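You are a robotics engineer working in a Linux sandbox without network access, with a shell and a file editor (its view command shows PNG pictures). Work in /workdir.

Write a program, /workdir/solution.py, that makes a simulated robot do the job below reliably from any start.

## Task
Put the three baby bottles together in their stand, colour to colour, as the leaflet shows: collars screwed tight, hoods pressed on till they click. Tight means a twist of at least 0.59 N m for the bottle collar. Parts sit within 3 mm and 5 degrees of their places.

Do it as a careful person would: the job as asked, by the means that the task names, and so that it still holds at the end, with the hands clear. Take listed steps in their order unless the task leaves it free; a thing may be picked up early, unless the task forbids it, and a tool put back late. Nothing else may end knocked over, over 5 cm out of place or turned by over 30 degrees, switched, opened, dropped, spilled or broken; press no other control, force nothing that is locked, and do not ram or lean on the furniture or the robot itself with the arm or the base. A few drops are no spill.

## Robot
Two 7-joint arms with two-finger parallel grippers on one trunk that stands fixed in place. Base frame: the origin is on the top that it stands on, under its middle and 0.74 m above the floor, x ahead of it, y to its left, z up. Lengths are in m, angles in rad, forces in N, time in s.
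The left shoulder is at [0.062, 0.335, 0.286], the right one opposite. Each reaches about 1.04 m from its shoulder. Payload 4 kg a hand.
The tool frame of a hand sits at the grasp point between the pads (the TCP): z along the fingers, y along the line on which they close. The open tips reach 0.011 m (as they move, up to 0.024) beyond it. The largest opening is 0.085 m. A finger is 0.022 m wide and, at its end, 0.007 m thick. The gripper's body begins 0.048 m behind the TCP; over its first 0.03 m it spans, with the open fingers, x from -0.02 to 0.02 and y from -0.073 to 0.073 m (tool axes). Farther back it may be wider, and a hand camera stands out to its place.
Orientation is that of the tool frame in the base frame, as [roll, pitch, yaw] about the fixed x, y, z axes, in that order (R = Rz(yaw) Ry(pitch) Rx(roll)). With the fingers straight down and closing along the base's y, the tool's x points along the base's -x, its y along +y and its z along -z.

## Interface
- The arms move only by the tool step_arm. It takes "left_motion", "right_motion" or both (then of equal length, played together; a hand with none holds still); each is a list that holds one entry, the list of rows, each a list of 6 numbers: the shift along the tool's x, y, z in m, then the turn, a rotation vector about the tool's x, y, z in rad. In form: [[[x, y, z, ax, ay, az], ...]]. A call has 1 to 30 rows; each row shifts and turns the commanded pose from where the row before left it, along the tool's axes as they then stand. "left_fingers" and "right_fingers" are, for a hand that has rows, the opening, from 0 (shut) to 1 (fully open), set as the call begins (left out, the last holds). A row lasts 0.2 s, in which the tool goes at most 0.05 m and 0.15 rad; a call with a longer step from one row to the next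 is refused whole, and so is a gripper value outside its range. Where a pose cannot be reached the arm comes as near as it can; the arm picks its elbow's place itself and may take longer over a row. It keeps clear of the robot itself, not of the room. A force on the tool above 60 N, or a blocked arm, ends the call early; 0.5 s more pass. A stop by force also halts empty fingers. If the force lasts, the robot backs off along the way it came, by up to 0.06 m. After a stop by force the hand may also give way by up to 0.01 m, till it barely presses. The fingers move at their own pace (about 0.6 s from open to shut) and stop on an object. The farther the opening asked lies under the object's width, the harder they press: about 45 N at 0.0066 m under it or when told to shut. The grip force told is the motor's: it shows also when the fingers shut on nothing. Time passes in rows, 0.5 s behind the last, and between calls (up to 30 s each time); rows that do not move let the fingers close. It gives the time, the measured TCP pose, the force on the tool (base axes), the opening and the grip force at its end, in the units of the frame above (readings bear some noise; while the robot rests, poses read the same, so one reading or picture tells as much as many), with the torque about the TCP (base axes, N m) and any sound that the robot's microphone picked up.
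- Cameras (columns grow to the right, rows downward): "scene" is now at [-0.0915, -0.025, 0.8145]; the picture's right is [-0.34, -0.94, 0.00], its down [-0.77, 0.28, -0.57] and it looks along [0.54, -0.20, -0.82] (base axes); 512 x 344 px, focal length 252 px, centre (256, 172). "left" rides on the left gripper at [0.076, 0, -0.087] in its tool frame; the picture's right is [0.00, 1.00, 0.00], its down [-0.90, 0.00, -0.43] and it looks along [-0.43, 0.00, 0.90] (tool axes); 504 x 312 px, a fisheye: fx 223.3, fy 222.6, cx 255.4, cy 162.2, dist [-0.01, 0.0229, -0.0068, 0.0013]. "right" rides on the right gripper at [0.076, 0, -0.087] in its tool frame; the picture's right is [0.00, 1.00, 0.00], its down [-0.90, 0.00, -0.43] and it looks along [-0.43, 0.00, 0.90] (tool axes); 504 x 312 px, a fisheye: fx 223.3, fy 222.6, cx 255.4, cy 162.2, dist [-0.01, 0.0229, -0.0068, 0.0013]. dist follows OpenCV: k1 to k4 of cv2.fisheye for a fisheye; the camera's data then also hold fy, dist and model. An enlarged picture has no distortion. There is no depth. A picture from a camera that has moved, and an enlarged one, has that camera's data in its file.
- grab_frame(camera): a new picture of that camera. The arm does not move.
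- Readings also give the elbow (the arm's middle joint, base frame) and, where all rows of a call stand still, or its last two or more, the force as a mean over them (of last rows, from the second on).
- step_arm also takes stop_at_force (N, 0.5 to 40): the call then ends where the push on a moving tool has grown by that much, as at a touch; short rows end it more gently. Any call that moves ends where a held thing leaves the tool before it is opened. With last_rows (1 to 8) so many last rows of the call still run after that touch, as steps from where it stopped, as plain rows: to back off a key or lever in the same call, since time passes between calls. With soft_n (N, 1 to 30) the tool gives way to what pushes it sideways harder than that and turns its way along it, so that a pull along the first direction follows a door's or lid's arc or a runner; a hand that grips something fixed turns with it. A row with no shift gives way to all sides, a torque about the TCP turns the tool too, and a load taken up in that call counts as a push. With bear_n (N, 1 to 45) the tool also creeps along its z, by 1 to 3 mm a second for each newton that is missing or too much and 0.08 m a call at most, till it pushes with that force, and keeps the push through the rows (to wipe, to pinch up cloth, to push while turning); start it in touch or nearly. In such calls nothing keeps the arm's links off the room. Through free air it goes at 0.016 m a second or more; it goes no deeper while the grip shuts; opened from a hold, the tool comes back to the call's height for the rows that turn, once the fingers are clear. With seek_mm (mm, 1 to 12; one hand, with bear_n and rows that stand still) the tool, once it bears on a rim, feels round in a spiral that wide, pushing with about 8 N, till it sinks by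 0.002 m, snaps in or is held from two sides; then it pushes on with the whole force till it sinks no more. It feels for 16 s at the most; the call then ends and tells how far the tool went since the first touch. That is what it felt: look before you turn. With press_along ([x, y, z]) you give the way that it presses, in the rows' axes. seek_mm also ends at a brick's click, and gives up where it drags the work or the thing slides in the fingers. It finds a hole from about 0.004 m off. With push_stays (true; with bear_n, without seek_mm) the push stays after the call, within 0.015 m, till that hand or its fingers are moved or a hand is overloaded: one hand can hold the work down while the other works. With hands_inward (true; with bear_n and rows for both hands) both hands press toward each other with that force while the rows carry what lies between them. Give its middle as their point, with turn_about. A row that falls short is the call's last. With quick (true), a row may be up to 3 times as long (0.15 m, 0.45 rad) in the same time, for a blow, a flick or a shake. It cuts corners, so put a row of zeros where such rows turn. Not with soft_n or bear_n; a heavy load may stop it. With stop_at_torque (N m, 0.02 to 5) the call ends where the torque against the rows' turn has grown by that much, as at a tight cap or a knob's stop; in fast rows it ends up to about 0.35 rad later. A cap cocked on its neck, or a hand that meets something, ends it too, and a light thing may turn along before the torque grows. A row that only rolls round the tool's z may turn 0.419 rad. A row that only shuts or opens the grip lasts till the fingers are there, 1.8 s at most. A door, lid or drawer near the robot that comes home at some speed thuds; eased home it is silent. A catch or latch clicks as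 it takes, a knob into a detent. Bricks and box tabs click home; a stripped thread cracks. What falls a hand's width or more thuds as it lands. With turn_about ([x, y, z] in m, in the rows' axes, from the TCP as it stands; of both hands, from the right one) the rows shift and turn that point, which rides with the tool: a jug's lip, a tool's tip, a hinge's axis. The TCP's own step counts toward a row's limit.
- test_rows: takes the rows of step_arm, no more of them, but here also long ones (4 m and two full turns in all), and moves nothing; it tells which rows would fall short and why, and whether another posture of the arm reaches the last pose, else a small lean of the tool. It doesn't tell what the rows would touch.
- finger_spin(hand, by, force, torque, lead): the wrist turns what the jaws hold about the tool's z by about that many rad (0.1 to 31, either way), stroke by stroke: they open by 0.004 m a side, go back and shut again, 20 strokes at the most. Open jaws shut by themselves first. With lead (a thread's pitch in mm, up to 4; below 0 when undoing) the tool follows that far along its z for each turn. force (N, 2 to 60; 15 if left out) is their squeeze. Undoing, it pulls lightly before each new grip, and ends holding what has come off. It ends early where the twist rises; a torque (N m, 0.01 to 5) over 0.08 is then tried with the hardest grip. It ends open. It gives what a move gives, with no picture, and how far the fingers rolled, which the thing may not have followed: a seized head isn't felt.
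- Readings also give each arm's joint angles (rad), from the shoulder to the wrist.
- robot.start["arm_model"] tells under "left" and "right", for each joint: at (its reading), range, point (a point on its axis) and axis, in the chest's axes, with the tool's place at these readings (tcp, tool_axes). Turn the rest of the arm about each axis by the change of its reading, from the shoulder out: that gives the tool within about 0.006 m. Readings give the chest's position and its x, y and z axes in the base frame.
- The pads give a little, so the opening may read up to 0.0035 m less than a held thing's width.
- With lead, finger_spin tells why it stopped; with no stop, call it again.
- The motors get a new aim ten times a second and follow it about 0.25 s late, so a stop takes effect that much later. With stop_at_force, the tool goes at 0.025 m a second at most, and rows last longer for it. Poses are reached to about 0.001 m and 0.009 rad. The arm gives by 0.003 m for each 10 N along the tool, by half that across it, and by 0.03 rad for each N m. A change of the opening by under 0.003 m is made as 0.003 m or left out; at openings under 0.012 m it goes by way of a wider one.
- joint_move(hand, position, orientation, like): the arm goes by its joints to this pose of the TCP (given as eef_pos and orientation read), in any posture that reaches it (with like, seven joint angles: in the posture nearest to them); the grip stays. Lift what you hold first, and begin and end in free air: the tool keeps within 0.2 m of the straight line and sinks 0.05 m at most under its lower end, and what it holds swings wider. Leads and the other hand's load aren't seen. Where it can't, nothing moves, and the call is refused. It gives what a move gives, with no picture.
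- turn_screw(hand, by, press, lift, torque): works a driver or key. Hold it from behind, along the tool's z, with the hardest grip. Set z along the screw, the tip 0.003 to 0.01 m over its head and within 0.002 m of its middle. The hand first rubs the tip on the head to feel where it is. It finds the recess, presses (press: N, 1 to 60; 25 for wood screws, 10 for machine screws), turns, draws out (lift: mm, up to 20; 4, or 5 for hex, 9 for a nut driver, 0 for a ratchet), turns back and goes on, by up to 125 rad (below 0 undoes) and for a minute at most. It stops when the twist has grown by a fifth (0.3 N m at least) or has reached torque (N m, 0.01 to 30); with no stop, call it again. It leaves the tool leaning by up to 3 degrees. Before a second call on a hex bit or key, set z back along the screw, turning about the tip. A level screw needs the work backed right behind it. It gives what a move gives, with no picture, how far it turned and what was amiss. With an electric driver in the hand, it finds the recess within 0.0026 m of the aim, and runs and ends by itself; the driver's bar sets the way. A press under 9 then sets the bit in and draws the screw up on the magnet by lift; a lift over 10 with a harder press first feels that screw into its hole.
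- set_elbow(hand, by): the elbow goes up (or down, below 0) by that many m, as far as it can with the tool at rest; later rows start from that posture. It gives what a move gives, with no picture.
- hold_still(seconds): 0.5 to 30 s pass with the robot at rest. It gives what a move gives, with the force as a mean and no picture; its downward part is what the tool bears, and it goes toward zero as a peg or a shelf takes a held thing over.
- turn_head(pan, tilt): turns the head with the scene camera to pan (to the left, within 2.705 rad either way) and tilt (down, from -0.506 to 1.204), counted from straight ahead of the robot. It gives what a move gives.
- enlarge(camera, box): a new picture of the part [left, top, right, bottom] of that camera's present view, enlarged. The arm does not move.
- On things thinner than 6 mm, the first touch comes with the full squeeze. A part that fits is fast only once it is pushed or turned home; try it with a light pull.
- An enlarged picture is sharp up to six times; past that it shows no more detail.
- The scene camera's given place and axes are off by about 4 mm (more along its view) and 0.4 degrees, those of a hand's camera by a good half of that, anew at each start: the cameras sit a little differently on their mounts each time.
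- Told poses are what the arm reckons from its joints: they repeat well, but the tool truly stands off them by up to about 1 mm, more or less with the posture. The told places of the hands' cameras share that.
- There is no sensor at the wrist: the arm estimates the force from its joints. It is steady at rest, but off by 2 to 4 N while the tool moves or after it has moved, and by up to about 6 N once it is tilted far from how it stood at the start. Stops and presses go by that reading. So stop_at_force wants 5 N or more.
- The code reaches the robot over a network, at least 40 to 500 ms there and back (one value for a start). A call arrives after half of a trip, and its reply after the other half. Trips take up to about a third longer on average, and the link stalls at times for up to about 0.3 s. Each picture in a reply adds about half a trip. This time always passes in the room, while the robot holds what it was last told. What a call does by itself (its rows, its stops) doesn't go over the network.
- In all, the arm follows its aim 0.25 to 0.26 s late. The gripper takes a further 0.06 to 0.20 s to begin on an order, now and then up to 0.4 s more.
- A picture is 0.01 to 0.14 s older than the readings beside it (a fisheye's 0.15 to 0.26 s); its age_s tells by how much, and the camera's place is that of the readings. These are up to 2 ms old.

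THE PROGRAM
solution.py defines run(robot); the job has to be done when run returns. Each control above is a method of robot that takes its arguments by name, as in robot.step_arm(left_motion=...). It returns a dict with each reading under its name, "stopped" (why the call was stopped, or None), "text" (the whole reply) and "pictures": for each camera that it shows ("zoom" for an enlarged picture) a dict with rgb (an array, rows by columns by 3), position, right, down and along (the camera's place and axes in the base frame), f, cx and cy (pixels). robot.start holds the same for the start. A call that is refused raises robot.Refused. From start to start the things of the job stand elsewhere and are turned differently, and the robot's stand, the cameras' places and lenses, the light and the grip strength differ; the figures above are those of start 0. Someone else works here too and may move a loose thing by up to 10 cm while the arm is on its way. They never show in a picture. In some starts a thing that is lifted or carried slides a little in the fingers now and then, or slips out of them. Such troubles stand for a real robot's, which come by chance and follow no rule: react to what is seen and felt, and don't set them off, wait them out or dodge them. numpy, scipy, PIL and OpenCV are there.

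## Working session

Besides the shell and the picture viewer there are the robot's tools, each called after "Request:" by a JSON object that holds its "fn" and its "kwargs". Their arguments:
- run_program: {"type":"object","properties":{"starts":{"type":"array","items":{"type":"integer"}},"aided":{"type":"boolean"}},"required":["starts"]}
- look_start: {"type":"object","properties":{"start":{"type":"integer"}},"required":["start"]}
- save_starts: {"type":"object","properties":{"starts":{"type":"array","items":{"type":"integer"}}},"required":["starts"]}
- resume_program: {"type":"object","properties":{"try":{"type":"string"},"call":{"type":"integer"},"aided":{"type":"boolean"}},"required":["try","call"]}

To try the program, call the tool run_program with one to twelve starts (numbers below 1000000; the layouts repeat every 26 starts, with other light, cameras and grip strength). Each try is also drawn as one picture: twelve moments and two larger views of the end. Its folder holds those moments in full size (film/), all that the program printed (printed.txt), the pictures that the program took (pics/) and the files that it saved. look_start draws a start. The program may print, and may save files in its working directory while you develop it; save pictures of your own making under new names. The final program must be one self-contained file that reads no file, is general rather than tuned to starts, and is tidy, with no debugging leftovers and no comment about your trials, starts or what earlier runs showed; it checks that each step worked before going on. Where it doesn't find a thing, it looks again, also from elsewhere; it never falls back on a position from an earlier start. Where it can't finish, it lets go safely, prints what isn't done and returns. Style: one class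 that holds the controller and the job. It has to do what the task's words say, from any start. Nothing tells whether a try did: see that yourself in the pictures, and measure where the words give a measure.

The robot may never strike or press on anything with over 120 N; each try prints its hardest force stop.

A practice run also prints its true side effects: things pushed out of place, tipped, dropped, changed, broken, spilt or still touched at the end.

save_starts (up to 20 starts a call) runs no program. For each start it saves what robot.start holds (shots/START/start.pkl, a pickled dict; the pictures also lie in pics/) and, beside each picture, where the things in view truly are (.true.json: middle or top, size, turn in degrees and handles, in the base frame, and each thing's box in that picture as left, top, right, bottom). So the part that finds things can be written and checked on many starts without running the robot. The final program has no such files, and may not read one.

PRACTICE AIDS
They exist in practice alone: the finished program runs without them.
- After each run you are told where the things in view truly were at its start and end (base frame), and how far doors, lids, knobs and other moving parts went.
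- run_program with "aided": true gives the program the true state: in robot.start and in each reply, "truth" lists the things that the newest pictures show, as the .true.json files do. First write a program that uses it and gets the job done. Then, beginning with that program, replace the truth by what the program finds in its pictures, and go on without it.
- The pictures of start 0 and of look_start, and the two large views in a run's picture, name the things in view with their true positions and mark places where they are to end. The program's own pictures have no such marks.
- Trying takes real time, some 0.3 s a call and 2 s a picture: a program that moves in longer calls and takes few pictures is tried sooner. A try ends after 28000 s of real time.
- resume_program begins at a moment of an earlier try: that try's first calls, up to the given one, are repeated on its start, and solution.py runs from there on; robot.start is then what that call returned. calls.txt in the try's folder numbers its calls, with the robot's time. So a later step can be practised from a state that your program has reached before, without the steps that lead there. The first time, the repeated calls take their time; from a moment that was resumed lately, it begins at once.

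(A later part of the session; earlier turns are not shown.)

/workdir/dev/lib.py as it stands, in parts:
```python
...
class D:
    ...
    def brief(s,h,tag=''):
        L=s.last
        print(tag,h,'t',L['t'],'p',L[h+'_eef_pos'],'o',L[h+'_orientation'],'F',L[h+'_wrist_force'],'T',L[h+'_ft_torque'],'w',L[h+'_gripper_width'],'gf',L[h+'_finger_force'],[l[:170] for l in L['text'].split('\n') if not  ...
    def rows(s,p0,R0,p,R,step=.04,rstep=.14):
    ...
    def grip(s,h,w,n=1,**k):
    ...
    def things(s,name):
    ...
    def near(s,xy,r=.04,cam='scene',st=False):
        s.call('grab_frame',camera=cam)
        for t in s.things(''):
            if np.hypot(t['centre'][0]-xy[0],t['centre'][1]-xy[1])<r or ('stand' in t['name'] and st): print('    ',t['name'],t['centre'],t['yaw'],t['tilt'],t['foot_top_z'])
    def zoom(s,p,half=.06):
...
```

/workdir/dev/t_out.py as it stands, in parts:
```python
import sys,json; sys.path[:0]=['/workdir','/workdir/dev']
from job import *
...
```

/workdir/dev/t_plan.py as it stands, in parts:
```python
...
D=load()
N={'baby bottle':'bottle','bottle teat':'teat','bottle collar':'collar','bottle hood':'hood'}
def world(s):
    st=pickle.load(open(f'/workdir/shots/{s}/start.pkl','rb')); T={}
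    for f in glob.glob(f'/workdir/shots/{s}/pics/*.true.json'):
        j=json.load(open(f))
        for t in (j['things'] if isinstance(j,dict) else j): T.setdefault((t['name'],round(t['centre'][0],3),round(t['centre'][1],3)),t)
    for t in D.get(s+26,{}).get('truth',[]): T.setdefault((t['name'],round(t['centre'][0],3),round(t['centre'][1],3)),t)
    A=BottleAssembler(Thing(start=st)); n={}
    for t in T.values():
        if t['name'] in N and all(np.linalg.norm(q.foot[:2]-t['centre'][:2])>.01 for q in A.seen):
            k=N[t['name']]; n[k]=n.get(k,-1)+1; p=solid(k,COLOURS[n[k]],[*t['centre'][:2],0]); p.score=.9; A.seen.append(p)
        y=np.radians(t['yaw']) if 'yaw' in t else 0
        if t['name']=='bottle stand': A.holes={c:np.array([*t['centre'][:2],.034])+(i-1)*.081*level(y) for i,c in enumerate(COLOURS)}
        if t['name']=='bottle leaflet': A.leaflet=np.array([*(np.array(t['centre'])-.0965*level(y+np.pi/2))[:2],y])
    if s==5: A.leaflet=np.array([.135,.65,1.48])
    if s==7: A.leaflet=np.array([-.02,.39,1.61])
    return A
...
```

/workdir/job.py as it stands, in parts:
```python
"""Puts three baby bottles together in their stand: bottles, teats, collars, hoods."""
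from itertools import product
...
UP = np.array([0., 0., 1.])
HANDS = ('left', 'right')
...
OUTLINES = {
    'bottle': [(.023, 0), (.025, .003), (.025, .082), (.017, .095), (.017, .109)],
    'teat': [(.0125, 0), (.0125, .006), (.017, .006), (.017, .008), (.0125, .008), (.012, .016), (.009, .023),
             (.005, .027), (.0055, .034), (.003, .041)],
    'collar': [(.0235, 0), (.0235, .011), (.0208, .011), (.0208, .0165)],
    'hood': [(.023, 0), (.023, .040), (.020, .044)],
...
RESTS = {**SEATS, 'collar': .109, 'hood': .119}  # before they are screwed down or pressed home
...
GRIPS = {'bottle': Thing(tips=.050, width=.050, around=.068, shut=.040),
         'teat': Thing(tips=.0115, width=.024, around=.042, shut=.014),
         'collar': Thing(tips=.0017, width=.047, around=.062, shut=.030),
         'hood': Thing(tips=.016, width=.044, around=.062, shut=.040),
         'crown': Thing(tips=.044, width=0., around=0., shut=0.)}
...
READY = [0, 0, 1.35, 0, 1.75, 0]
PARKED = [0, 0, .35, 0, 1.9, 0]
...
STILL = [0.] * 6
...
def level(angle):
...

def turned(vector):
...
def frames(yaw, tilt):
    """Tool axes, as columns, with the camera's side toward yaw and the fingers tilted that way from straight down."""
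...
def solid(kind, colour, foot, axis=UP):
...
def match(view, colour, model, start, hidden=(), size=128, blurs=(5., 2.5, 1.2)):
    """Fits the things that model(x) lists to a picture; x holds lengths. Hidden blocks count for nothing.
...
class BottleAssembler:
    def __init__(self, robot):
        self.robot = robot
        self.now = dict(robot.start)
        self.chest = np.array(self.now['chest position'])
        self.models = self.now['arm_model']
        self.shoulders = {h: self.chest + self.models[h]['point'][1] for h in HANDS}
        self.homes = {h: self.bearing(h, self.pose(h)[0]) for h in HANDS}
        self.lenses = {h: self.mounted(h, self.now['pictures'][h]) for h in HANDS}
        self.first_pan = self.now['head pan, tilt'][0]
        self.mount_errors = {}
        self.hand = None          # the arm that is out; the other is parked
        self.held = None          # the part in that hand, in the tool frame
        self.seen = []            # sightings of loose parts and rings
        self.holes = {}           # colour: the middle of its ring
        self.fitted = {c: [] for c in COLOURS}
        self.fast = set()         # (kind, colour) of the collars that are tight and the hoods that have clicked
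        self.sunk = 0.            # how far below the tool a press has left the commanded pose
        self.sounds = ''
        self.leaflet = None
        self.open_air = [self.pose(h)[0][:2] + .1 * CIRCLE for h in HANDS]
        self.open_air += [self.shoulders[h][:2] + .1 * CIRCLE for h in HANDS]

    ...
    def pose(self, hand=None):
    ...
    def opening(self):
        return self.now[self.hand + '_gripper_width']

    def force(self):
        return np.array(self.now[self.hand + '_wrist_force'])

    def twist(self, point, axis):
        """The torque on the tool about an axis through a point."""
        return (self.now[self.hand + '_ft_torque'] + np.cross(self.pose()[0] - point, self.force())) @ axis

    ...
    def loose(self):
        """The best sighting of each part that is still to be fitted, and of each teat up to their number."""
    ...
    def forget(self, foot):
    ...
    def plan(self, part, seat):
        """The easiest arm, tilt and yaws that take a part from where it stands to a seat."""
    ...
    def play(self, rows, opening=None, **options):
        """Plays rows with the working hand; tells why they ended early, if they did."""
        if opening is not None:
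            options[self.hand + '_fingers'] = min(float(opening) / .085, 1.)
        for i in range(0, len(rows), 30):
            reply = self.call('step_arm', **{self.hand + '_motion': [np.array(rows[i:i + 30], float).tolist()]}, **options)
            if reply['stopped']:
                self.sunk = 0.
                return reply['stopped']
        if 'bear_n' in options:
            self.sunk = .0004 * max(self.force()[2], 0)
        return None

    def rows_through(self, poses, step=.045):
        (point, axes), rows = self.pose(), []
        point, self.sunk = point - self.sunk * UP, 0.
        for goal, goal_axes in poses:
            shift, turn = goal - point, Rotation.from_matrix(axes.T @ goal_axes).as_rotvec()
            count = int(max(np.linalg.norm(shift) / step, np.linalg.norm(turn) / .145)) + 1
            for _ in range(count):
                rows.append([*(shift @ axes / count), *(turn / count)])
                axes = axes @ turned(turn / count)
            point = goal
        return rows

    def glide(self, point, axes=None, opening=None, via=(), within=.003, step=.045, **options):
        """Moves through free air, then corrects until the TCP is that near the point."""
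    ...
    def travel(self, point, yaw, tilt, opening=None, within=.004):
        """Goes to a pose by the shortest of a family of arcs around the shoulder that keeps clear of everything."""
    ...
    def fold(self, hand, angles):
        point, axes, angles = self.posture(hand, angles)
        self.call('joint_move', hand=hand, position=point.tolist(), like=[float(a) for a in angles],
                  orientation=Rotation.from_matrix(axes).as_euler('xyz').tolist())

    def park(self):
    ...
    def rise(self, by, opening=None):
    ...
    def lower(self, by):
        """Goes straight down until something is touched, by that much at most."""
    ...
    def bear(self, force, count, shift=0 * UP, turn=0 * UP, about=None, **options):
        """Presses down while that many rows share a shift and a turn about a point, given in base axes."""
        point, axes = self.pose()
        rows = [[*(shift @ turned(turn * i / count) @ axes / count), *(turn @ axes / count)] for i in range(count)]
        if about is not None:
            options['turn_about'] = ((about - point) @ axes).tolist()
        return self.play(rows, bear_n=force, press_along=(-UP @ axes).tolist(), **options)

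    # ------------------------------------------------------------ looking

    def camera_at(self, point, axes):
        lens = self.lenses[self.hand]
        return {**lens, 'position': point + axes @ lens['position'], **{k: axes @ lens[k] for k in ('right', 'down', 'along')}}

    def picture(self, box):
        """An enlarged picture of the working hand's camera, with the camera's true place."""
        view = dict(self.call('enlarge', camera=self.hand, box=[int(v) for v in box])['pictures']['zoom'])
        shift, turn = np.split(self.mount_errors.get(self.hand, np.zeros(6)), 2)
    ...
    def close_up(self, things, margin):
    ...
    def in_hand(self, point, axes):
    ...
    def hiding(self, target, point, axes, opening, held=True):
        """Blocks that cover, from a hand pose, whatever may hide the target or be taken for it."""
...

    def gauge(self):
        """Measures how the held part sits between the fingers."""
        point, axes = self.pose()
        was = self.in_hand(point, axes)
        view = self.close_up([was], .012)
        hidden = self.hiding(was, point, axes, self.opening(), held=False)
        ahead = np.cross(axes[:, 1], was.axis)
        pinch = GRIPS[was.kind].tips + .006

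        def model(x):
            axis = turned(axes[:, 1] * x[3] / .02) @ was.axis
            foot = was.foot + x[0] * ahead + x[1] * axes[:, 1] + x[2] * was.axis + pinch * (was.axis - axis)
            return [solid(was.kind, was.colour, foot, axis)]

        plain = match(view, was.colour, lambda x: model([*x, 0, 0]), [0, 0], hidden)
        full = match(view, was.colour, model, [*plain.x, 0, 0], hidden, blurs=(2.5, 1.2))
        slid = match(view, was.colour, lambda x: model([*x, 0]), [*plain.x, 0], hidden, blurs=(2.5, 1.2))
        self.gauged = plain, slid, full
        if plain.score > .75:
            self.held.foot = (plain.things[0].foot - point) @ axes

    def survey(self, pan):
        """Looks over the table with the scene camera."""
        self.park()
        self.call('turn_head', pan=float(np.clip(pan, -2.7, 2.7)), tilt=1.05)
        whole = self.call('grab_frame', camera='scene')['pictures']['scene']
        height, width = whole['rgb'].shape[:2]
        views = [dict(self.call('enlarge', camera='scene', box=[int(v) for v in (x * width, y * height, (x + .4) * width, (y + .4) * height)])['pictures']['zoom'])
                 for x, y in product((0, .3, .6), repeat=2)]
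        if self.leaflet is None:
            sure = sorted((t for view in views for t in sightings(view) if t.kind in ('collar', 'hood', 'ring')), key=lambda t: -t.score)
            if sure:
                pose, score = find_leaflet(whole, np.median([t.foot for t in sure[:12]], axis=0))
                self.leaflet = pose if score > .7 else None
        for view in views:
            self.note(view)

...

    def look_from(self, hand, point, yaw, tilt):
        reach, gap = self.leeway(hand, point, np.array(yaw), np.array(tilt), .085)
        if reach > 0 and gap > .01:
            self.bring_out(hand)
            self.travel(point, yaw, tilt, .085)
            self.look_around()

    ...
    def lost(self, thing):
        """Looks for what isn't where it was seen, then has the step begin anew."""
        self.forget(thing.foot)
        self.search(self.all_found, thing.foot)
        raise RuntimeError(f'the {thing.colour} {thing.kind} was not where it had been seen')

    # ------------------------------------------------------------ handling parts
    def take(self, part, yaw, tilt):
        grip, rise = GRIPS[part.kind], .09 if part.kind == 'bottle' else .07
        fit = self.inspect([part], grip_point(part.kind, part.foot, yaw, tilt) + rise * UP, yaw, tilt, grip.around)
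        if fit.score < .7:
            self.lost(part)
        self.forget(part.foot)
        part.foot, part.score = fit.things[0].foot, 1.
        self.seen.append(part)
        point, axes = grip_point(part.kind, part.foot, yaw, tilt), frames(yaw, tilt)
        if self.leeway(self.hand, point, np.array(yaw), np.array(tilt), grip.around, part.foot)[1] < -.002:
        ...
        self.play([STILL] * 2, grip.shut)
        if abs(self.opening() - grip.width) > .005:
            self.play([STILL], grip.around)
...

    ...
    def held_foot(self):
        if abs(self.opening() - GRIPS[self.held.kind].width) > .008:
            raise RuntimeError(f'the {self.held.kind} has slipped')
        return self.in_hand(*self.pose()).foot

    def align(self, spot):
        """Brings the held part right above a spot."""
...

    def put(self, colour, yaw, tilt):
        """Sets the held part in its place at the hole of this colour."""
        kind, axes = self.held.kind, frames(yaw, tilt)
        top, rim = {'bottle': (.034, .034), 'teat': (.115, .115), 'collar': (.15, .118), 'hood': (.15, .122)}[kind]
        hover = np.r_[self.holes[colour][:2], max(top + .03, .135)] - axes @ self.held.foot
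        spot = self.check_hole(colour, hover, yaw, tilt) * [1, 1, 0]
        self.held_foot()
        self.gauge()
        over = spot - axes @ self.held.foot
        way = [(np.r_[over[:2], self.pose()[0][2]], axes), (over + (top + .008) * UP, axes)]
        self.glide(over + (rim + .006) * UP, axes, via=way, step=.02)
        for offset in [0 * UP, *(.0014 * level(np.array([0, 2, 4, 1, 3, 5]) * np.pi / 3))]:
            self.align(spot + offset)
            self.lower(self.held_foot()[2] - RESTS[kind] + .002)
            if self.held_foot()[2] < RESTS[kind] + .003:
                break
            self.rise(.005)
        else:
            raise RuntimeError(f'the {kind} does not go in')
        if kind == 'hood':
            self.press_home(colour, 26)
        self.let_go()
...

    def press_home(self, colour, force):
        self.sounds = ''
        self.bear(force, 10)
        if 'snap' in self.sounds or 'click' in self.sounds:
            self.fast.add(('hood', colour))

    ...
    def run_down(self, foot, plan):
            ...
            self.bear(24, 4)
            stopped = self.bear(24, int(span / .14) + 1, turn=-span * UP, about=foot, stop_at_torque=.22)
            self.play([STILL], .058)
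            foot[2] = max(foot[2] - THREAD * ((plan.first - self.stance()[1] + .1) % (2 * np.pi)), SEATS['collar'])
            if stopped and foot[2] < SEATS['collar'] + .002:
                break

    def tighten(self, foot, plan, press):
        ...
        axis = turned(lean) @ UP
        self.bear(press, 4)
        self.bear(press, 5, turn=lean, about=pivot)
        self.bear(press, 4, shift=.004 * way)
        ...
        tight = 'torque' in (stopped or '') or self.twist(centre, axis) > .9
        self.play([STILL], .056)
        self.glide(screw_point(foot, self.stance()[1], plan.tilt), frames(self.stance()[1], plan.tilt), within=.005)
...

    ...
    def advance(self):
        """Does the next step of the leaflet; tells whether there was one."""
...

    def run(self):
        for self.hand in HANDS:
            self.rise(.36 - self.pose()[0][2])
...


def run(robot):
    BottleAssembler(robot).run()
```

```bash
cd /workdir; python3 - <<'E'
s=open('job.py').read()
def rep(a,b):
    global s
    assert s.count(a)==1,(s.count(a),a)
    s=s.replace(a,b)
def between(a,b,new):
    global s
    i=s.index(a); j=s.index(b,i); s=s[:i]+new+s[j:]
rep("        self.sunk = 0.            # how far below the tool a press has left the commanded pose\n","")
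rep("""                self.sunk = 0.
                return reply['stopped']
        if 'bear_n' in options:
            self.sunk = .0004 * max(self.force()[2], 0)
""","""                return reply['stopped']
""")
rep("        point, self.sunk = point - self.sunk * UP, 0.\n","")
between("    def gauge(self):","    def survey(self, pan):",'''    def gauge(self, lifted):
        """Measures how the held part sits between the fingers: across them as it is taken, and later how far it slid."""
        point, axes = self.pose()
        was = self.in_hand(point, axes)
        view = self.close_up([was], .014)
        hidden = self.hiding(was, point, axes, self.opening(), held=False)
        ahead = np.cross(axes[:, 1], was.axis)
        ways = np.array([axes[:, 1], was.axis if lifted else ahead])
        fit = match(view, was.colour, lambda x: [solid(was.kind, was.colour, was.foot + x @ ways, was.axis)], [0, 0], hidden)
        self.gauged = fit, view, hidden, was
        if fit.score > .7:
            self.held.foot = (fit.things[0].foot - point) @ axes

''')
rep("""        self.forget(part.foot)
        self.rise(.085 if part.kind == 'bottle' else .06)
""","""        self.held.origin = (part.foot, yaw, tilt)
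        self.forget(part.foot)
        self.gauge(lifted=False)
        self.rise(.085 if part.kind == 'bottle' else .06)
""")
rep("        if abs(self.opening() - grip.width) > .005:","        if not self.gripping() or abs(self.opening() - grip.width) > .005:")
rep("""        if abs(self.opening() - GRIPS[self.held.kind].width) > .008:
            raise RuntimeError(f'the {self.held.kind} has slipped')""","""        if not self.gripping():
            raise RuntimeError(f'the {self.held.kind} has slipped out')""")
rep("""    def force(self):""","""    def gripping(self):
        return self.now[self.hand + '_finger_force'] > 4 and self.opening() > .005

    def force(self):""")
between("    def put(self, colour, yaw, tilt):","        if kind == 'hood':\n            self.press_home",'''    def put(self, colour, yaw, tilt):
        """Sets the held part in its place at the hole of this colour."""
        kind, axes = self.held.kind, frames(yaw, tilt)
        top, rim, slack = {'bottle': (.034, .034, .015), 'teat': (.115, .115, .003),
                           'collar': (.15, .118, .004), 'hood': (.15, .122, .004)}[kind]
        for offset in [0 * UP, 0 * UP, *(.0013 * level(yaw + np.array([0, 2, 1, 3]) * np.pi / 2))]:
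            hover = np.r_[self.holes[colour][:2], max(top + .03, .135)] - axes @ self.held.foot
            spot = self.check_hole(colour, hover, yaw, tilt) * [1, 1, 0] + offset
            self.held_foot()
            self.gauge(lifted=True)
            over = spot - axes @ self.held.foot
            way = [(np.r_[over[:2], self.pose()[0][2]], axes), (over + (top + .012) * UP, axes)]
            self.glide(over + (rim + .008) * UP, axes, via=way, step=.02)
            self.align(spot)
            self.lower(self.held_foot()[2] - RESTS[kind] + .003)
            if self.held_foot()[2] < RESTS[kind] + slack:
                break
            self.rise(top + .025 - self.held_foot()[2])
        else:
            raise RuntimeError(f'the {kind} does not go in')
''')
rep("""        self.bear(force, 10)
        if 'snap' in self.sounds or 'click' in self.sounds:""","""        self.bear(force, 10)
        self.ease()
        if 'snap' in self.sounds or 'click' in self.sounds:""")
rep("""    # ------------------------------------------------------------ looking
""","""    def ease(self):
        self.bear(5, 4)

    # ------------------------------------------------------------ looking
""")
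rep("""stop_at_torque=.22)
""","""stop_at_torque=.22)
            if not stopped:
                self.ease()
""")
between("        self.bear(press, 4)\n","        self.play([STILL], .056)",'''        idle = self.force()
        self.bear(press, 4)
        self.bear(press, 6, turn=lean, about=pivot)
        pushed = 0.
        while (idle - self.force()) @ way < .42 * press and pushed < .016:
            self.bear(press, 2, shift=.002 * way)
            pushed += .002
        centre = self.pose()[0] + self.pose()[1] @ ((foot - upright[0]) @ upright[1])
        stopped = self.bear(press, 17, shift=.004 * way, turn=-.5 * axis, about=centre, stop_at_torque=.8)
        tight = 'torque' in (stopped or '')
        if not stopped:
            self.bear(press, 4, shift=-(pushed + .004) * way)
            self.ease()
''')
rep("""        self.forget(thing.foot)
        self.search(self.all_found, thing.foot)
        raise RuntimeError(f'the {thing.colour} {thing.kind} was not where it had been seen')
""","""        raise RuntimeError(f'the {thing.colour} {thing.kind} was not where it had been seen')
""")
between("    def run(self):\n        for self.hand","def run(robot):",'''    def put_back(self):
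        foot, yaw, tilt = self.held.origin
        self.travel(foot + .07 * UP - frames(yaw, tilt) @ self.held.foot, yaw, tilt)
        self.lower(.073)

    def recover(self):
        """Frees the hand after a step has failed, and parks the arm."""
        if self.hand:
            if self.held and self.gripping():
                self.rise(max(.17 - self.held_foot()[2], .01))
                self.put_back()
            self.held = None
            self.play([STILL], min(self.opening() + .012, .085))
            self.rise(max(.23 - self.pose()[0][2], .01))
            self.park()
        self.seen = []

    def run(self):
        for self.hand in HANDS:
            self.rise(.36 - self.pose()[0][2])
        for hand in HANDS:
            self.fold(hand, READY)
            self.fold(hand, PARKED)
        self.hand = None
        for _ in range(4):
            if not self.search(self.all_found):
                print('parts are missing')
                break
            try:
                while self.advance():
                    pass
                break
            except (RuntimeError, self.robot.Refused) as trouble:
                print(f'Starting the step anew: {trouble}')
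                self.recover()
        self.park()


''')
open('job.py','w').write(s)
E
cat > dev/wrap.py <<'E'
"""dev wrapper: logs everything to log.txt, compares with truth, saves fits"""
import sys,pickle,time,traceback
sys.path.insert(0,'/workdir')
import job
from job import *
np.set_printoptions(precision=4,suppress=True,linewidth=200)
N={'bottle':'baby bottle','teat':'bottle teat','dome':'bottle teat','collar':'bottle collar','hood':'bottle hood','ring':'bottle stand'}
def mm(v,d=1): return '('+' '.join('%.*f'%(d,x*1000) for x in np.ravel(v))+')'
def ff(v,d=0): return '('+' '.join('%.*f'%(d,x) for x in np.ravel(v))+')'
class Dev(job.BottleAssembler):
    def __init__(s,robot):
        s.f=open('log.txt','w'); s.n=0; s.truth=robot.start.get('truth') or []; s.aided=bool(s.truth); s.fits=[]; s.t0=time.time(); s.notes=[]
        super().__init__(robot)
    def log(s,*a): print(*a,file=s.f,flush=True)
    def call(s,name,**k):
        s.n+=1
        r=super().call(name,**k)
        if r.get('truth'): s.truth=r['truth']
        h=s.hand or k.get('hand')
        if name in('step_arm','joint_move') and h:
            o=' '.join('%s=%.3g'%(a.split('_')[-1][:4] if a!='bear_n' else 'bear',b*(85 if 'fing' in a else 1)) for a,b in k.items() if isinstance(b,(int,float)))
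            rows=k.get(h+'_motion',[[]])[0]
            extra=[l[:60] for l in r['text'].split('\n') if not l.startswith(('t:','left_','right_','chest','head')) and 'joints allow' not in l and l.strip()]
            p,R=s.pose(h)
            s.log('  #%d %s%d %s p%s y%.2f t%.2f F%s T%s w%.1f g%.0f'%(s.n,name[0]+h[0],len(rows),o,mm(p),np.arctan2(R[0,1],-R[1,1]),np.arctan2(R[2,0],-R[2,2]),ff(r[h+'_wrist_force']),ff(r[h+'_ft_torque'],2),r[h+'_gripper_width']*1000,r[h+'_finger_force']),*extra)
        return r
    def true(s,kind,xy):
        T=[t for t in s.truth if t['name']==N[kind]]
        if not T: return None
        if kind=='ring':
            t=T[0]; T=[dict(t,centre=np.array(t['centre'])+k*.0825*level(np.radians(t['yaw']))) for k in(-1,0,1)]
        return min(T,key=lambda t:np.linalg.norm(np.array(t['centre'][:2])-xy[:2]))
    def show(s,tag,fit,extra=''):
        top=fit.things[-1]; t=s.true(top.kind,top.foot)
        mid=top.foot+top.axis*OUTLINES[top.kind][-1][1]/2
        s.log('  FIT%d@%d %s %s %s s%.2f v%.2f x%s'%(len(s.fits),s.n,tag,top.colour,top.kind,fit.score,fit.shown,mm(fit.x)),'' if t is None else 'err%s dz%.1f tilt%s'%(mm(mid[:2]-t['centre'][:2]),(top.foot[2]-t['foot_top_z'][0])*1000,t['tilt']),extra)
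        a,b,c=fit.canvas; im=(np.dstack([(1-c)*.5,b*c,a])*255).astype(np.uint8); cv2.putText(im,'%d %.2f'%(len(s.fits),fit.score),(0,10),0,.35,(255,255,255)); s.fits.append(cv2.resize(im,(128,128)))
    def locate(s,things,*a,**k):
        fit=super().locate(things,*a,**k); s.show('loc',fit); return fit
    def gauge(s,lifted):
        r=super().gauge(lifted)
        fit,view,hidden,was=s.gauged; axes=s.pose()[1]; ahead=np.cross(axes[:,1],was.axis); now=fit.things[0]
        def model(x):
            axis=turned(axes[:,1]*x[3]/.02)@now.axis
            return [solid(now.kind,now.colour,now.foot+x[0]*ahead+x[1]*axes[:,1]+x[2]*now.axis+(GRIPS[now.kind].tips+.006)*(now.axis-axis),axis)]
        a=match(view,was.colour,lambda x:model([*x,0]),[0,0,0],hidden,blurs=(2.5,1.2)); b=match(view,was.colour,model,[*a.x,0],hidden,blurs=(2.5,1.2))
        s.show('slid' if lifted else 'took',fit,'3p%s 4p%s %.2f'%(mm(a.x),mm(b.x),b.score))
        if lifted and abs(fit.x[1])>.002: s.notes.append('%s slid %.0f'%(was.kind,fit.x[1]*1000))
        return r
    def calibrate(s):
        s.log('== calibrate',s.hand)
        try: super().calibrate()
        finally: s.log('  mount',mm(s.mount_errors.get(s.hand,np.zeros(1))),'misfit',mm(abs(getattr(s,'misfit',np.zeros(1))).max(),2))
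    def state(s,xy,r=.04):
        if s.aided: s.log('  TRUE',' '.join('%s%s y%d t%d z%s;'%(t['name'].split()[-1],mm(t['centre'][:2],0),t['yaw'],t['tilt'],t['foot_top_z'][0]) for t in s.truth if np.linalg.norm(np.array(t['centre'][:2])-xy[:2])<r or 'stand' in t['name']))
    def search(s,*a,**k):
        r=super().search(*a,**k); s.log('== search',r,'leaflet',s.leaflet,'holes',{c:mm(h[:2],0) for c,h in s.holes.items()})
        s.log('    ','; '.join('%s %s%s %.2f %s'%(p.colour[0],p.kind,mm(p.foot[:2],0),p.score,(lambda t:'' if t is None else 'e%.0f'%(np.linalg.norm(p.foot[:2]-t['centre'][:2])*1000))(s.true(p.kind,p.foot))) for p in s.loose()))
        return r
    def rel(s,foot):
        if not s.aided: return
        s.call('enlarge',camera=s.hand,box=[150,60,350,260]); a,b=s.true('collar',foot),s.true('bottle',foot)
        s.log('  REL',a and b and (a['yaw']-b['yaw'])%360,'bottle',b and b['yaw'])
    def tighten(s,foot,plan,press):
        s.rel(foot); s.log('== tighten',press,'tilt %.2f'%plan.tilt); r=super().tighten(foot,plan,press); s.log('  tight',r); s.rel(foot)
        if not r: s.notes.append('loose')
        return r
    def check_hole(s,colour,*a,**k):
        try: return super().check_hole(colour,*a,**k)
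        finally: s.state(s.holes[colour],.02)
    def recover(s):
        s.log('== recover',traceback.format_exc()[-300:]); s.notes.append('recover@%d'%s.n); return super().recover()
    def run(s):
        try: super().run()
        except BaseException:
            s.log(traceback.format_exc()); print(traceback.format_exc()[-300:])
        finally:
            if s.fits:
                F=s.fits+[s.fits[0]*0]*(-len(s.fits)%12); cv2.imwrite('fits.png',np.vstack([np.hstack(F[i:i+12]) for i in range(0,len(F),12)]))
            print('real %.0fs'%(time.time()-s.t0),[len(v) for c,v in s.fitted.items()],len(s.fast),s.notes)
def logged(name):
    def f(s,*a,**k):
        s.log('==',name,*['%s %s %s'%(x.colour,x.kind,mm(x.foot,0)) if hasattr(x,'foot') else np.round(x,2) if isinstance(x,float) else x for x in a if not callable(x) and not hasattr(x,'first')])
        return getattr(job.BottleAssembler,name)(s,*a,**k)
    setattr(Dev,name,f)
for n in ('take','put','screw','snap','survey','look_from','put_back'):
    if hasattr(job.BottleAssembler,n): logged(n)
def run(robot): Dev(robot).run()
E
python3 -c "import sys; sys.path.insert(0,'dev'); import wrap"
```

```text
(no output)
```

Request:
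{"fn": "run_program", "kwargs": {"starts": [45,47,48,49,50,51], "aided": true}}

```text
start 45: the program ran to its end; ended at 631 s after 366 calls; force stops 0; side effects: none; picture: runs/022_start45/film.png
truly, at the start (base frame, m): bottle stand middle [0.396, -0.364, 0.017], turned -46.0 degrees; baby bottle middle [0.638, -0.427, 0.055], turned -91.0 degrees; bottle teat middle [0.236, -0.417, 0.021], turned -22.0 degrees; baby bottle middle [0.54, -0.359, 0.055], turned 96.0 degrees; bottle teat middle [0.346, -0.496, 0.021], turned 80.0 degrees; baby bottle middle [0.41, -0.685, 0.055], turned 25.0 degrees; bottle teat middle [0.541, -0.59, 0.021], turned -160.0 degrees; bottle collar middle [0.391, -0.554, 0.009], turned -138.0 degrees; bottle hood middle [0.132, -0.112, 0.022], turned 166.0 degrees; bottle collar middle [0.209, -0.07, 0.009], turned 18.0 degrees; bottle hood middle [0.216, -0.182, 0.022], turned -23.0 degrees; bottle collar middle [0.375, -0.226, 0.009], turned 142.0 degrees; bottle hood middle [0.085, -0.211, 0.022], turned -133.0 degrees; bottle leaflet middle [0.664, -0.239, 0.133], turned -44.0 degrees
truly, at the end (base frame, m): bottle stand middle [0.395, -0.362, 0.017], turned -46.0 degrees; baby bottle middle [0.338, -0.303, 0.061], turned -92.0 degrees; bottle teat middle [0.453, -0.421, 0.129], turned -29.0 degrees; baby bottle middle [0.395, -0.363, 0.061], turned 87.0 degrees; bottle teat middle [0.338, -0.303, 0.129], turned 97.0 degrees; baby bottle middle [0.453, -0.421, 0.061], turned 41.0 degrees; bottle teat middle [0.395, -0.363, 0.129], turned -148.0 degrees; bottle collar middle [0.338, -0.303, 0.111], turned 59.0 degrees; bottle hood middle [0.338, -0.303, 0.136], turned 99.0 degrees; bottle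 collar middle [0.395, -0.363, 0.111], turned 113.0 degrees; bottle hood middle [0.395, -0.363, 0.136], turned -72.0 degrees; bottle collar middle [0.453, -0.421, 0.111], turned -94.0 degrees; bottle hood middle [0.453, -0.421, 0.136], turned 144.0 degrees
real 702s [4, 4, 4] 6 []

start 47: the program ran to its end; ended at 937 s after 613 calls; force stops 0; side effects: none; picture: runs/022_start47/film.png
truly, at the start (base frame, m): bottle stand middle [0.215, -0.04, 0.017], turned -90.0 degrees; baby bottle middle [0.165, -0.236, 0.055], turned -156.0 degrees; bottle teat middle [0.303, -0.067, 0.021], turned 91.0 degrees; baby bottle middle [0.375, -0.283, 0.055], turned -69.0 degrees; bottle teat middle [0.156, -0.325, 0.021], turned 97.0 degrees; baby bottle middle [0.329, -0.147, 0.055], turned -91.0 degrees; bottle teat middle [0.123, -0.118, 0.021], turned 157.0 degrees; bottle collar middle [0.036, 0.103, 0.009], turned 138.0 degrees; bottle hood middle [0.309, 0.174, 0.022], turned -45.0 degrees; bottle collar middle [0.366, 0.298, 0.009], turned -105.0 degrees; bottle hood middle [0.322, 0.061, 0.022], turned 51.0 degrees; bottle collar middle [0.111, 0.019, 0.009], turned 91.0 degrees; bottle hood middle [0.213, 0.19, 0.022], turned -157.0 degrees; bottle leaflet middle [0.509, 0.022, 0.133], turned -90.0 degrees; mirror pane middle [0.36, -0.588, 0.093], turned 0.0 degrees
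truly, at the end (base frame, m): bottle stand middle [0.217, -0.042, 0.017], turned -90.0 degrees; baby bottle middle [0.217, 0.04, 0.061], turned 145.0 degrees; bottle teat middle [0.216, -0.041, 0.129], turned 135.0 degrees; baby bottle middle [0.217, -0.041, 0.061], turned -29.0 degrees; baby bottle middle [0.217, -0.124, 0.061], turned -80.0 degrees; bottle teat middle [0.217, 0.04, 0.129], turned 132.0 degrees; bottle collar middle [0.217, 0.04, 0.111], turned -97.0 degrees; bottle hood middle [0.217, 0.04, 0.136], turned -33.0 degrees; bottle collar middle [0.217, -0.041, 0.111], turned -18.0 degrees; bottle hood middle [0.217, -0.041, 0.136], turned 64.0 degrees; bottle collar middle [0.217, -0.124, 0.111], turned 139.0 degrees; bottle hood middle [0.217, -0.124, 0.136], turned -177.0 degrees
/workdir/job.py:729: RuntimeWarning: invalid value encountered in arccos
  cost += 4 * (1 - (drawn * free).sum() / (drawn.sum() + 1)) + 2 * max(np.arccos(sight @ camera['along']) - .35, 0)
Starting the step anew: the teat does not go in
Starting the step anew: the collar did not get tight
real 1032s [4, 4, 4] 6 ['recover@178', 'loose', 'loose', 'loose', 'recover@416', 'loose']

start 48: the program ran to its end; ended at 727 s after 437 calls; force stops 0; side effects: none; picture: runs/022_start48/film.png
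truly, at the start (base frame, m): bottle stand middle [0.571, -0.113, 0.017], turned 2.0 degrees; baby bottle middle [0.874, -0.088, 0.055], turned 38.0 degrees; bottle teat middle [0.307, -0.133, 0.021], turned 154.0 degrees; baby bottle middle [0.763, -0.334, 0.055], turned 97.0 degrees; bottle teat middle [0.665, -0.28, 0.021], turned -55.0 degrees; baby bottle middle [0.748, -0.106, 0.055], turned 124.0 degrees; bottle teat middle [0.578, -0.247, 0.021], turned 102.0 degrees; bottle collar middle [0.369, -0.23, 0.009], turned -114.0 degrees; bottle hood middle [0.175, -0.174, 0.022], turned -69.0 degrees; bottle collar middle [0.222, -0.061, 0.009], turned 97.0 degrees; bottle hood middle [0.488, -0.323, 0.022], turned -8.0 degrees; bottle collar middle [0.553, -0.021, 0.009], turned 54.0 degrees; bottle hood middle [0.25, 0.055, 0.022], turned 78.0 degrees; bottle leaflet middle [0.564, 0.152, 0.133], turned -7.0 degrees
truly, at the end (base frame, m): bottle stand middle [0.569, -0.113, 0.017], turned 3.0 degrees; baby bottle middle [0.488, -0.118, 0.061], turned 1.0 degrees; bottle teat middle [0.488, -0.118, 0.129], turned 130.0 degrees; baby bottle middle [0.57, -0.114, 0.061], turned 111.0 degrees; bottle teat middle [0.57, -0.114, 0.129], turned -48.0 degrees; baby bottle middle [0.652, -0.11, 0.061], turned 116.0 degrees; bottle teat middle [0.652, -0.11, 0.129], turned 143.0 degrees; bottle collar middle [0.488, -0.118, 0.111], turned 61.0 degrees; bottle hood middle [0.488, -0.118, 0.136], turned -31.0 degrees; bottle collar middle [0.57, -0.114, 0.111], turned -137.0 degrees; bottle hood middle [0.57, -0.114, 0.136], turned 13.0 degrees; bottle collar middle [0.652, -0.11, 0.111], turned -179.0 degrees; bottle hood middle [0.652, -0.11, 0.136], turned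 23.0 degrees
Starting the step anew: the fingers missed the teat
real 768s [4, 4, 4] 6 ['recover@143']

start 49: the program ran to its end; ended at 821 s after 499 calls; force stops 0; side effects: none; picture: runs/022_start49/film.png
truly, at the start (base frame, m): bottle stand middle [0.628, -0.062, 0.017], turned 167.0 degrees; baby bottle middle [0.863, -0.04, 0.055], turned 133.0 degrees; bottle teat middle [0.518, -0.299, 0.021], turned -26.0 degrees; baby bottle middle [0.749, -0.287, 0.055], turned -26.0 degrees; bottle teat middle [0.588, -0.269, 0.021], turned -177.0 degrees; baby bottle middle [0.745, -0.177, 0.055], turned 92.0 degrees; bottle teat middle [0.825, -0.238, 0.021], turned -8.0 degrees; bottle collar middle [0.402, -0.071, 0.009], turned -114.0 degrees; bottle hood middle [0.329, -0.155, 0.022], turned 93.0 degrees; bottle collar middle [0.19, -0.069, 0.009], turned 103.0 degrees; bottle hood middle [0.511, -0.191, 0.022], turned -78.0 degrees; bottle collar middle [0.654, -0.177, 0.009], turned -46.0 degrees; bottle hood middle [0.332, -0.239, 0.022], turned 147.0 degrees; bottle leaflet middle [0.557, 0.142, 0.133], turned -5.0 degrees
truly, at the end (base frame, m): bottle stand middle [0.626, -0.06, 0.017], turned 167.0 degrees; baby bottle middle [0.707, -0.078, 0.061], turned -155.0 degrees; bottle teat middle [0.547, -0.042, 0.129], turned -9.0 degrees; baby bottle middle [0.627, -0.06, 0.061], turned -28.0 degrees; bottle teat middle [0.628, -0.06, 0.129], turned -180.0 degrees; baby bottle middle [0.547, -0.042, 0.061], turned 79.0 degrees; bottle collar middle [0.707, -0.078, 0.111], turned 41.0 degrees; bottle hood middle [0.693, -0.081, 0.136], turned 80.0 degrees; bottle collar middle [0.627, -0.06, 0.111], turned -135.0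 degrees; bottle hood middle [0.627, -0.06, 0.136], turned -68.0 degrees; bottle collar middle [0.547, -0.042, 0.111], turned -150.0 degrees; bottle hood middle [0.547, -0.042, 0.136], turned 131.0 degrees
Starting the step anew: the hood does not click
Starting the step anew: the hood does not click
Starting the step anew: the hood does not click
Starting the step anew: the hood does not click
real 966s [4, 4, 4] 5 ['teat slid -5', 'loose', 'loose', 'loose', 'recover@459', 'recover@471', 'recover@483', 'recover@495']

start 50: the program ran to its end; ended at 787 s after 409 calls; force stops 0; side effects: none; picture: runs/022_start50/film.png
truly, at the start (base frame, m): bottle stand middle [0.224, -0.157, 0.017], turned -69.0 degrees; baby bottle middle [0.185, -0.332, 0.055], turned 0.0 degrees; bottle teat middle [0.007, -0.094, 0.021], turned -17.0 degrees; baby bottle middle [0.251, -0.384, 0.055], turned -178.0 degrees; bottle teat middle [-0.025, -0.271, 0.021], turned 31.0 degrees; baby bottle middle [0.117, -0.428, 0.055], turned 45.0 degrees; bottle teat middle [0.077, -0.244, 0.021], turned 21.0 degrees; bottle collar middle [0.213, 0.118, 0.009], turned -16.0 degrees; bottle hood middle [0.053, 0.086, 0.022], turned 9.0 degrees; bottle collar middle [0.26, 0.045, 0.009], turned -110.0 degrees; bottle hood middle [0.16, 0.031, 0.022], turned -144.0 degrees; bottle collar middle [-0.009, 0.181, 0.009], turned -162.0 degrees; bottle hood middle [0.352, 0.117, 0.022], turned 80.0 degrees; bottle leaflet middle [0.449, -0.206, 0.133], turned -99.0 degrees; mirror pane middle [0.31, -0.688, 0.093], turned 0.0 degrees; slotted block middle [0.31, -0.69, 0.015], turned 0.0 degrees
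truly, at the end (base frame, m): bottle stand middle [0.224, -0.157, 0.017], turned -69.0 degrees; baby bottle middle [0.194, -0.08, 0.061], turned 60.0 degrees; baby bottle middle [0.224, -0.156, 0.061], turned -124.0 degrees; baby bottle middle [0.254, -0.233, 0.061], turned 10.0 degrees; bottle collar middle [0.194, -0.08, 0.111], turned 139.0 degrees; bottle hood middle [0.194, -0.08, 0.136], turned -20.0 degrees; bottle collar middle [0.224, -0.156, 0.111], turned 18.0 degrees; bottle hood middle [0.224, -0.156, 0.136], turned 175.0 degrees; bottle hood middle [0.254, -0.233, 0.136], turned 47.0 degrees
/workdir/job.py:729: RuntimeWarning: invalid value encountered in arccos
  cost += 4 * (1 - (drawn * free).sum() / (drawn.sum() + 1)) + 2 * max(np.arccos(sight @ camera['along']) - .35, 0)
real 808s [4, 4, 4] 6 ['loose']

start 51: the program ran to its end; ended at 842 s after 505 calls; force stops 0; side effects: none; picture: runs/022_start51/film.png
truly, at the start (base frame, m): bottle stand middle [0.464, -0.167, 0.017], turned 14.0 degrees; baby bottle middle [0.687, -0.031, 0.055], turned 113.0 degrees; bottle teat middle [0.603, -0.321, 0.021], turned -41.0 degrees; baby bottle middle [0.584, -0.047, 0.055], turned 14.0 degrees; bottle teat middle [0.687, -0.286, 0.021], turned 170.0 degrees; baby bottle middle [0.654, -0.168, 0.055], turned 20.0 degrees; bottle teat middle [0.784, -0.115, 0.021], turned 74.0 degrees; bottle collar middle [0.244, -0.322, 0.009], turned -131.0 degrees; bottle hood middle [0.265, -0.238, 0.022], turned 1.0 degrees; bottle collar middle [0.437, -0.051, 0.009], turned -14.0 degrees; bottle hood middle [0.156, -0.177, 0.022], turned -47.0 degrees; bottle collar middle [0.239, -0.113, 0.009], turned -9.0 degrees; bottle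 hood middle [0.248, 0.049, 0.022], turned -100.0 degrees; bottle leaflet middle [0.525, 0.165, 0.133], turned -1.0 degrees
truly, at the end (base frame, m): bottle stand middle [0.467, -0.168, 0.017], turned 14.0 degrees; baby bottle middle [0.387, -0.188, 0.061], turned 101.0 degrees; bottle teat middle [0.387, -0.188, 0.129], turned -26.0 degrees; baby bottle middle [0.466, -0.169, 0.061], turned -7.0 degrees; bottle teat middle [0.466, -0.169, 0.129], turned 175.0 degrees; baby bottle middle [0.547, -0.149, 0.061], turned 24.0 degrees; bottle teat middle [0.547, -0.149, 0.129], turned 76.0 degrees; bottle collar middle [0.387, -0.188, 0.111], turned 69.0 degrees; bottle hood middle [0.387, -0.188, 0.136], turned 13.0 degrees; bottle collar middle [0.466, -0.169, 0.111], turned 122.0 degrees; bottle hood middle [0.466, -0.169, 0.136], turned -7.0 degrees; bottle collar middle [0.547, -0.149, 0.111], turned 137.0 degrees; bottle hood middle [0.547, -0.149, 0.136], turned 160.0 degrees
Starting the step anew: the collar did not get tight
Starting the step anew: no room for the fingers at the hood
real 939s [4, 4, 4] 6 ['loose', 'loose', 'loose', 'recover@287', 'recover@459']
```

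```bash
cd /workdir; cat > dev/tight.py <<'E'
import sys,re
for d in sys.argv[1:]:
    L=open(d+'/log.txt').read().split('\n'); print(d)
    for i,l in enumerate(L):
        if l.startswith('== tighten'):
            j=next(k for k in range(i,len(L)) if L[k].startswith('  tight') or L[k].startswith('== rec'))
            B=L[i:j]; k=[n for n,x in enumerate(B) if 'torq=0.8' in x or 'torq=0.7' in x]
            if not k: continue
            k=k[0]; g=lambda x,p:(re.search(p,x) or [0,''])[1]
            print(' ',l[11:],'rel',g(L[i-1],r'REL (\S+)'),'->',g(L[j+1],r'REL (\S+)'),'bot',g(L[i-1],r'bottle (\S+)'),'->',g(L[j+1],r'bottle (\S+)'),'pushes',sum('2 bear' in x for x in B),'w',g(B[k],r' w(\S+ g\d+)'),'F',g(B[k-1],r'F(\(.*?\))'),'Tz',g(B[k-1],r'T\(.* (\S+?)\)'),'->',g(B[k],r'F(\(.*?\))'),g(B[k],r'T\(.* (\S+?)\) w'),'dz',round(float(g(B[k],r'p\(.*? (\S+)\)'))-float(g(B[k-1],r'p\(.*? (\S+)\)')),1),g(B[k],r'(row \d+)'))
E
python3 dev/tight.py runs/022_*
```

```text
runs/022_start45
  25 tilt 0.00 rel 155.0 -> 151.0 bot -87.0 -> -92.0 pushes 0 w 47.6 g48 F (-8 8 30) Tz 0.09 -> (-2 -0 2) -0.03 dz -0.4 row 9
  25 tilt 0.00 rel 32.0 -> 26.0 bot 91.0 -> 87.0 pushes 4 w 46.8 g48 F (4 -14 24) Tz 0.15 -> (0 -2 2) 0.11 dz 0.3 row 8
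  25 tilt 0.00 rel 229.0 -> 226.0 bot 50.0 -> 41.0 pushes 5 w 46.3 g47 F (6 -12 24) Tz -0.16 -> (0 -2 2) 0.04 dz -1.5 row 17
runs/022_start47
  25 tilt 0.00 rel 14.0 -> 11.0 bot -23.0 -> -29.0 pushes 0 w 47.5 g41 F (-2 12 30) Tz -0.25 -> (-2 3 1) -0.09 dz 0.2 row 7
  25 tilt 0.00 rel 11.0 -> 344.0 bot -68.0 -> -70.0 pushes 6 w 46.7 g41 F (-3 -11 24) Tz -0.21 -> (-6 -12 26) -0.05 dz -0.3 
  28 tilt 0.00 rel 344.0 -> 319.0 bot -70.0 -> -73.0 pushes 7 w 46.7 g40 F (-5 -11 27) Tz -0.23 -> (-4 -15 28) -0.16 dz -0.1 
  28 tilt 0.00 rel 319.0 -> 294.0 bot -73.0 -> -76.0 pushes 8 w 46.4 g41 F (-5 -13 26) Tz -0.33 -> (-4 -16 29) -0.05 dz -0.2 
  25 tilt 0.00 rel 221.0 -> 218.0 bot -75.0 -> -79.0 pushes 2 w 48.1 g41 F (-0 -10 26) Tz -0.08 -> (2 -1 1) 0.02 dz 0.1 row 7
  25 tilt 0.00 rel 159.0 -> 130.0 bot 144.0 -> 145.0 pushes 4 w 47.3 g41 F (-3 13 26) Tz 0.19 -> (-3 16 25) 0.14 dz -0.1 
  28 tilt 0.00 rel 130.0 -> 119.0 bot 145.0 -> 144.0 pushes 6 w 46.4 g40 F (-3 15 26) Tz 0.04 -> (-0 1 3) 0.09 dz 0.3 row 10
runs/022_start48
  25 tilt 0.00 rel 116.0 -> 112.0 bot 116.0 -> 110.0 pushes 6 w 48.1 g37 F (11 0 22) Tz 0.17 -> (-0 0 2) 0.01 dz 0.4 row 8
  25 tilt 0.00 rel 63.0 -> 59.0 bot 5.0 -> 2.0 pushes 0 w 46.8 g37 F (-11 -4 27) Tz 0.11 -> (-3 -1 2) -0.06 dz 0.1 row 7
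  25 tilt 0.00 rel 68.0 -> 65.0 bot 119.0 -> 116.0 pushes 6 w 46.4 g37 F (10 0 23) Tz -0.09 -> (2 -0 0) 0.24 dz -0.1 row 11
runs/022_start49
  25 tilt 0.00 rel 322.0 -> 296.0 bot -18.0 -> -21.0 pushes 4 w 48.0 g42 F (9 -5 25) Tz 0.15 -> (10 -6 24) 0.16 dz -0.2 
  28 tilt 0.00 rel 296.0 -> 271.0 bot -21.0 -> -25.0 pushes 6 w 48.0 g42 F (11 -4 27) Tz 0.02 -> (12 -4 27) 0.03 dz -0.1 
  28 tilt 0.00 rel 271.0 -> 253.0 bot -25.0 -> -29.0 pushes 7 w 48.0 g42 F (10 -3 27) Tz 0.06 -> (-0 1 2) 0.26 dz 0.3 row 14
  25 tilt 0.00 rel 134.0 -> 131.0 bot 82.0 -> 79.0 pushes 2 w 47.5 g42 F (-14 -3 26) Tz -0.09 -> (-2 -2 2) -0.13 dz 0.3 row 6
  25 tilt 0.14 rel 234.0 -> 210.0 bot -151.0 -> -154.0 pushes 7 w 46.3 g42 F (11 -5 25) Tz -0.03 -> (15 -5 23) 0.01 dz -0.2 
  28 tilt 0.14 rel 210.0 -> 196.0 bot -154.0 -> -156.0 pushes 8 w 46.3 g42 F (13 -3 27) Tz -0.04 -> (1 0 2) 0.02 dz -0.1 row 11
runs/022_start50
  25 tilt 0.00 rel 150.0 -> 144.0 bot -104.0 -> -119.0 pushes 0 w 47.6 g41 F (-4 11 27) Tz -0.21 -> (-5 15 25) 0.48 dz -1.9 
  28 tilt 0.00 rel 144.0 -> 143.0 bot -119.0 -> -125.0 pushes 0 w 46.4 g41 F (-4 12 30) Tz -0.10 -> (-1 2 0) -0.21 dz -0.8 row 11
  25 tilt 0.00 rel 81.0 -> 79.0 bot 64.0 -> 59.0 pushes 1 w 46.4 g41 F (-4 11 25) Tz -0.09 -> (-0 2 1) -0.10 dz -0.7 row 10
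  25 tilt 0.00 rel 10.0 -> 7.0 bot 13.0 -> 9.0 pushes 5 w 46.4 g40 F (7 -10 24) Tz -0.09 -> (2 -1 -0) -0.11 dz 0.0 row 10
runs/022_start51
  25 tilt 0.00 rel 115.0 -> 113.0 bot 26.0 -> 23.0 pushes 6 w 46.8 g44 F (9 4 24) Tz -0.16 -> (-1 1 1) 0.00 dz 0.2 row 4
  25 tilt 0.00 rel 274.0 -> 249.0 bot 9.0 -> 5.0 pushes 0 w 47.6 g44 F (-11 -1 28) Tz -0.10 -> (-13 -3 23) 0.06 dz -0.4 
  28 tilt 0.00 rel 249.0 -> 223.0 bot 5.0 -> 2.0 pushes 1 w 47.6 g44 F (-14 -3 30) Tz -0.03 -> (-16 -3 28) 0.20 dz -0.3 
  28 tilt 0.00 rel 223.0 -> 195.0 bot 2.0 -> 1.0 pushes 2 w 47.6 g44 F (-12 -5 29) Tz 0.05 -> (-15 -6 28) 0.14 dz -0.2 
  25 tilt 0.00 rel 131.0 -> 128.0 bot -3.0 -> -7.0 pushes 1 w 47.6 g44 F (-12 -3 26) Tz 0.24 -> (-4 -2 1) 0.25 dz 0.0 row 6
  25 tilt 0.00 rel 329.0 -> 327.0 bot 108.0 -> 102.0 pushes 3 w 46.4 g44 F (-12 3 26) Tz -0.01 -> (-1 1 5) 0.21 dz -9.8 row 12
```

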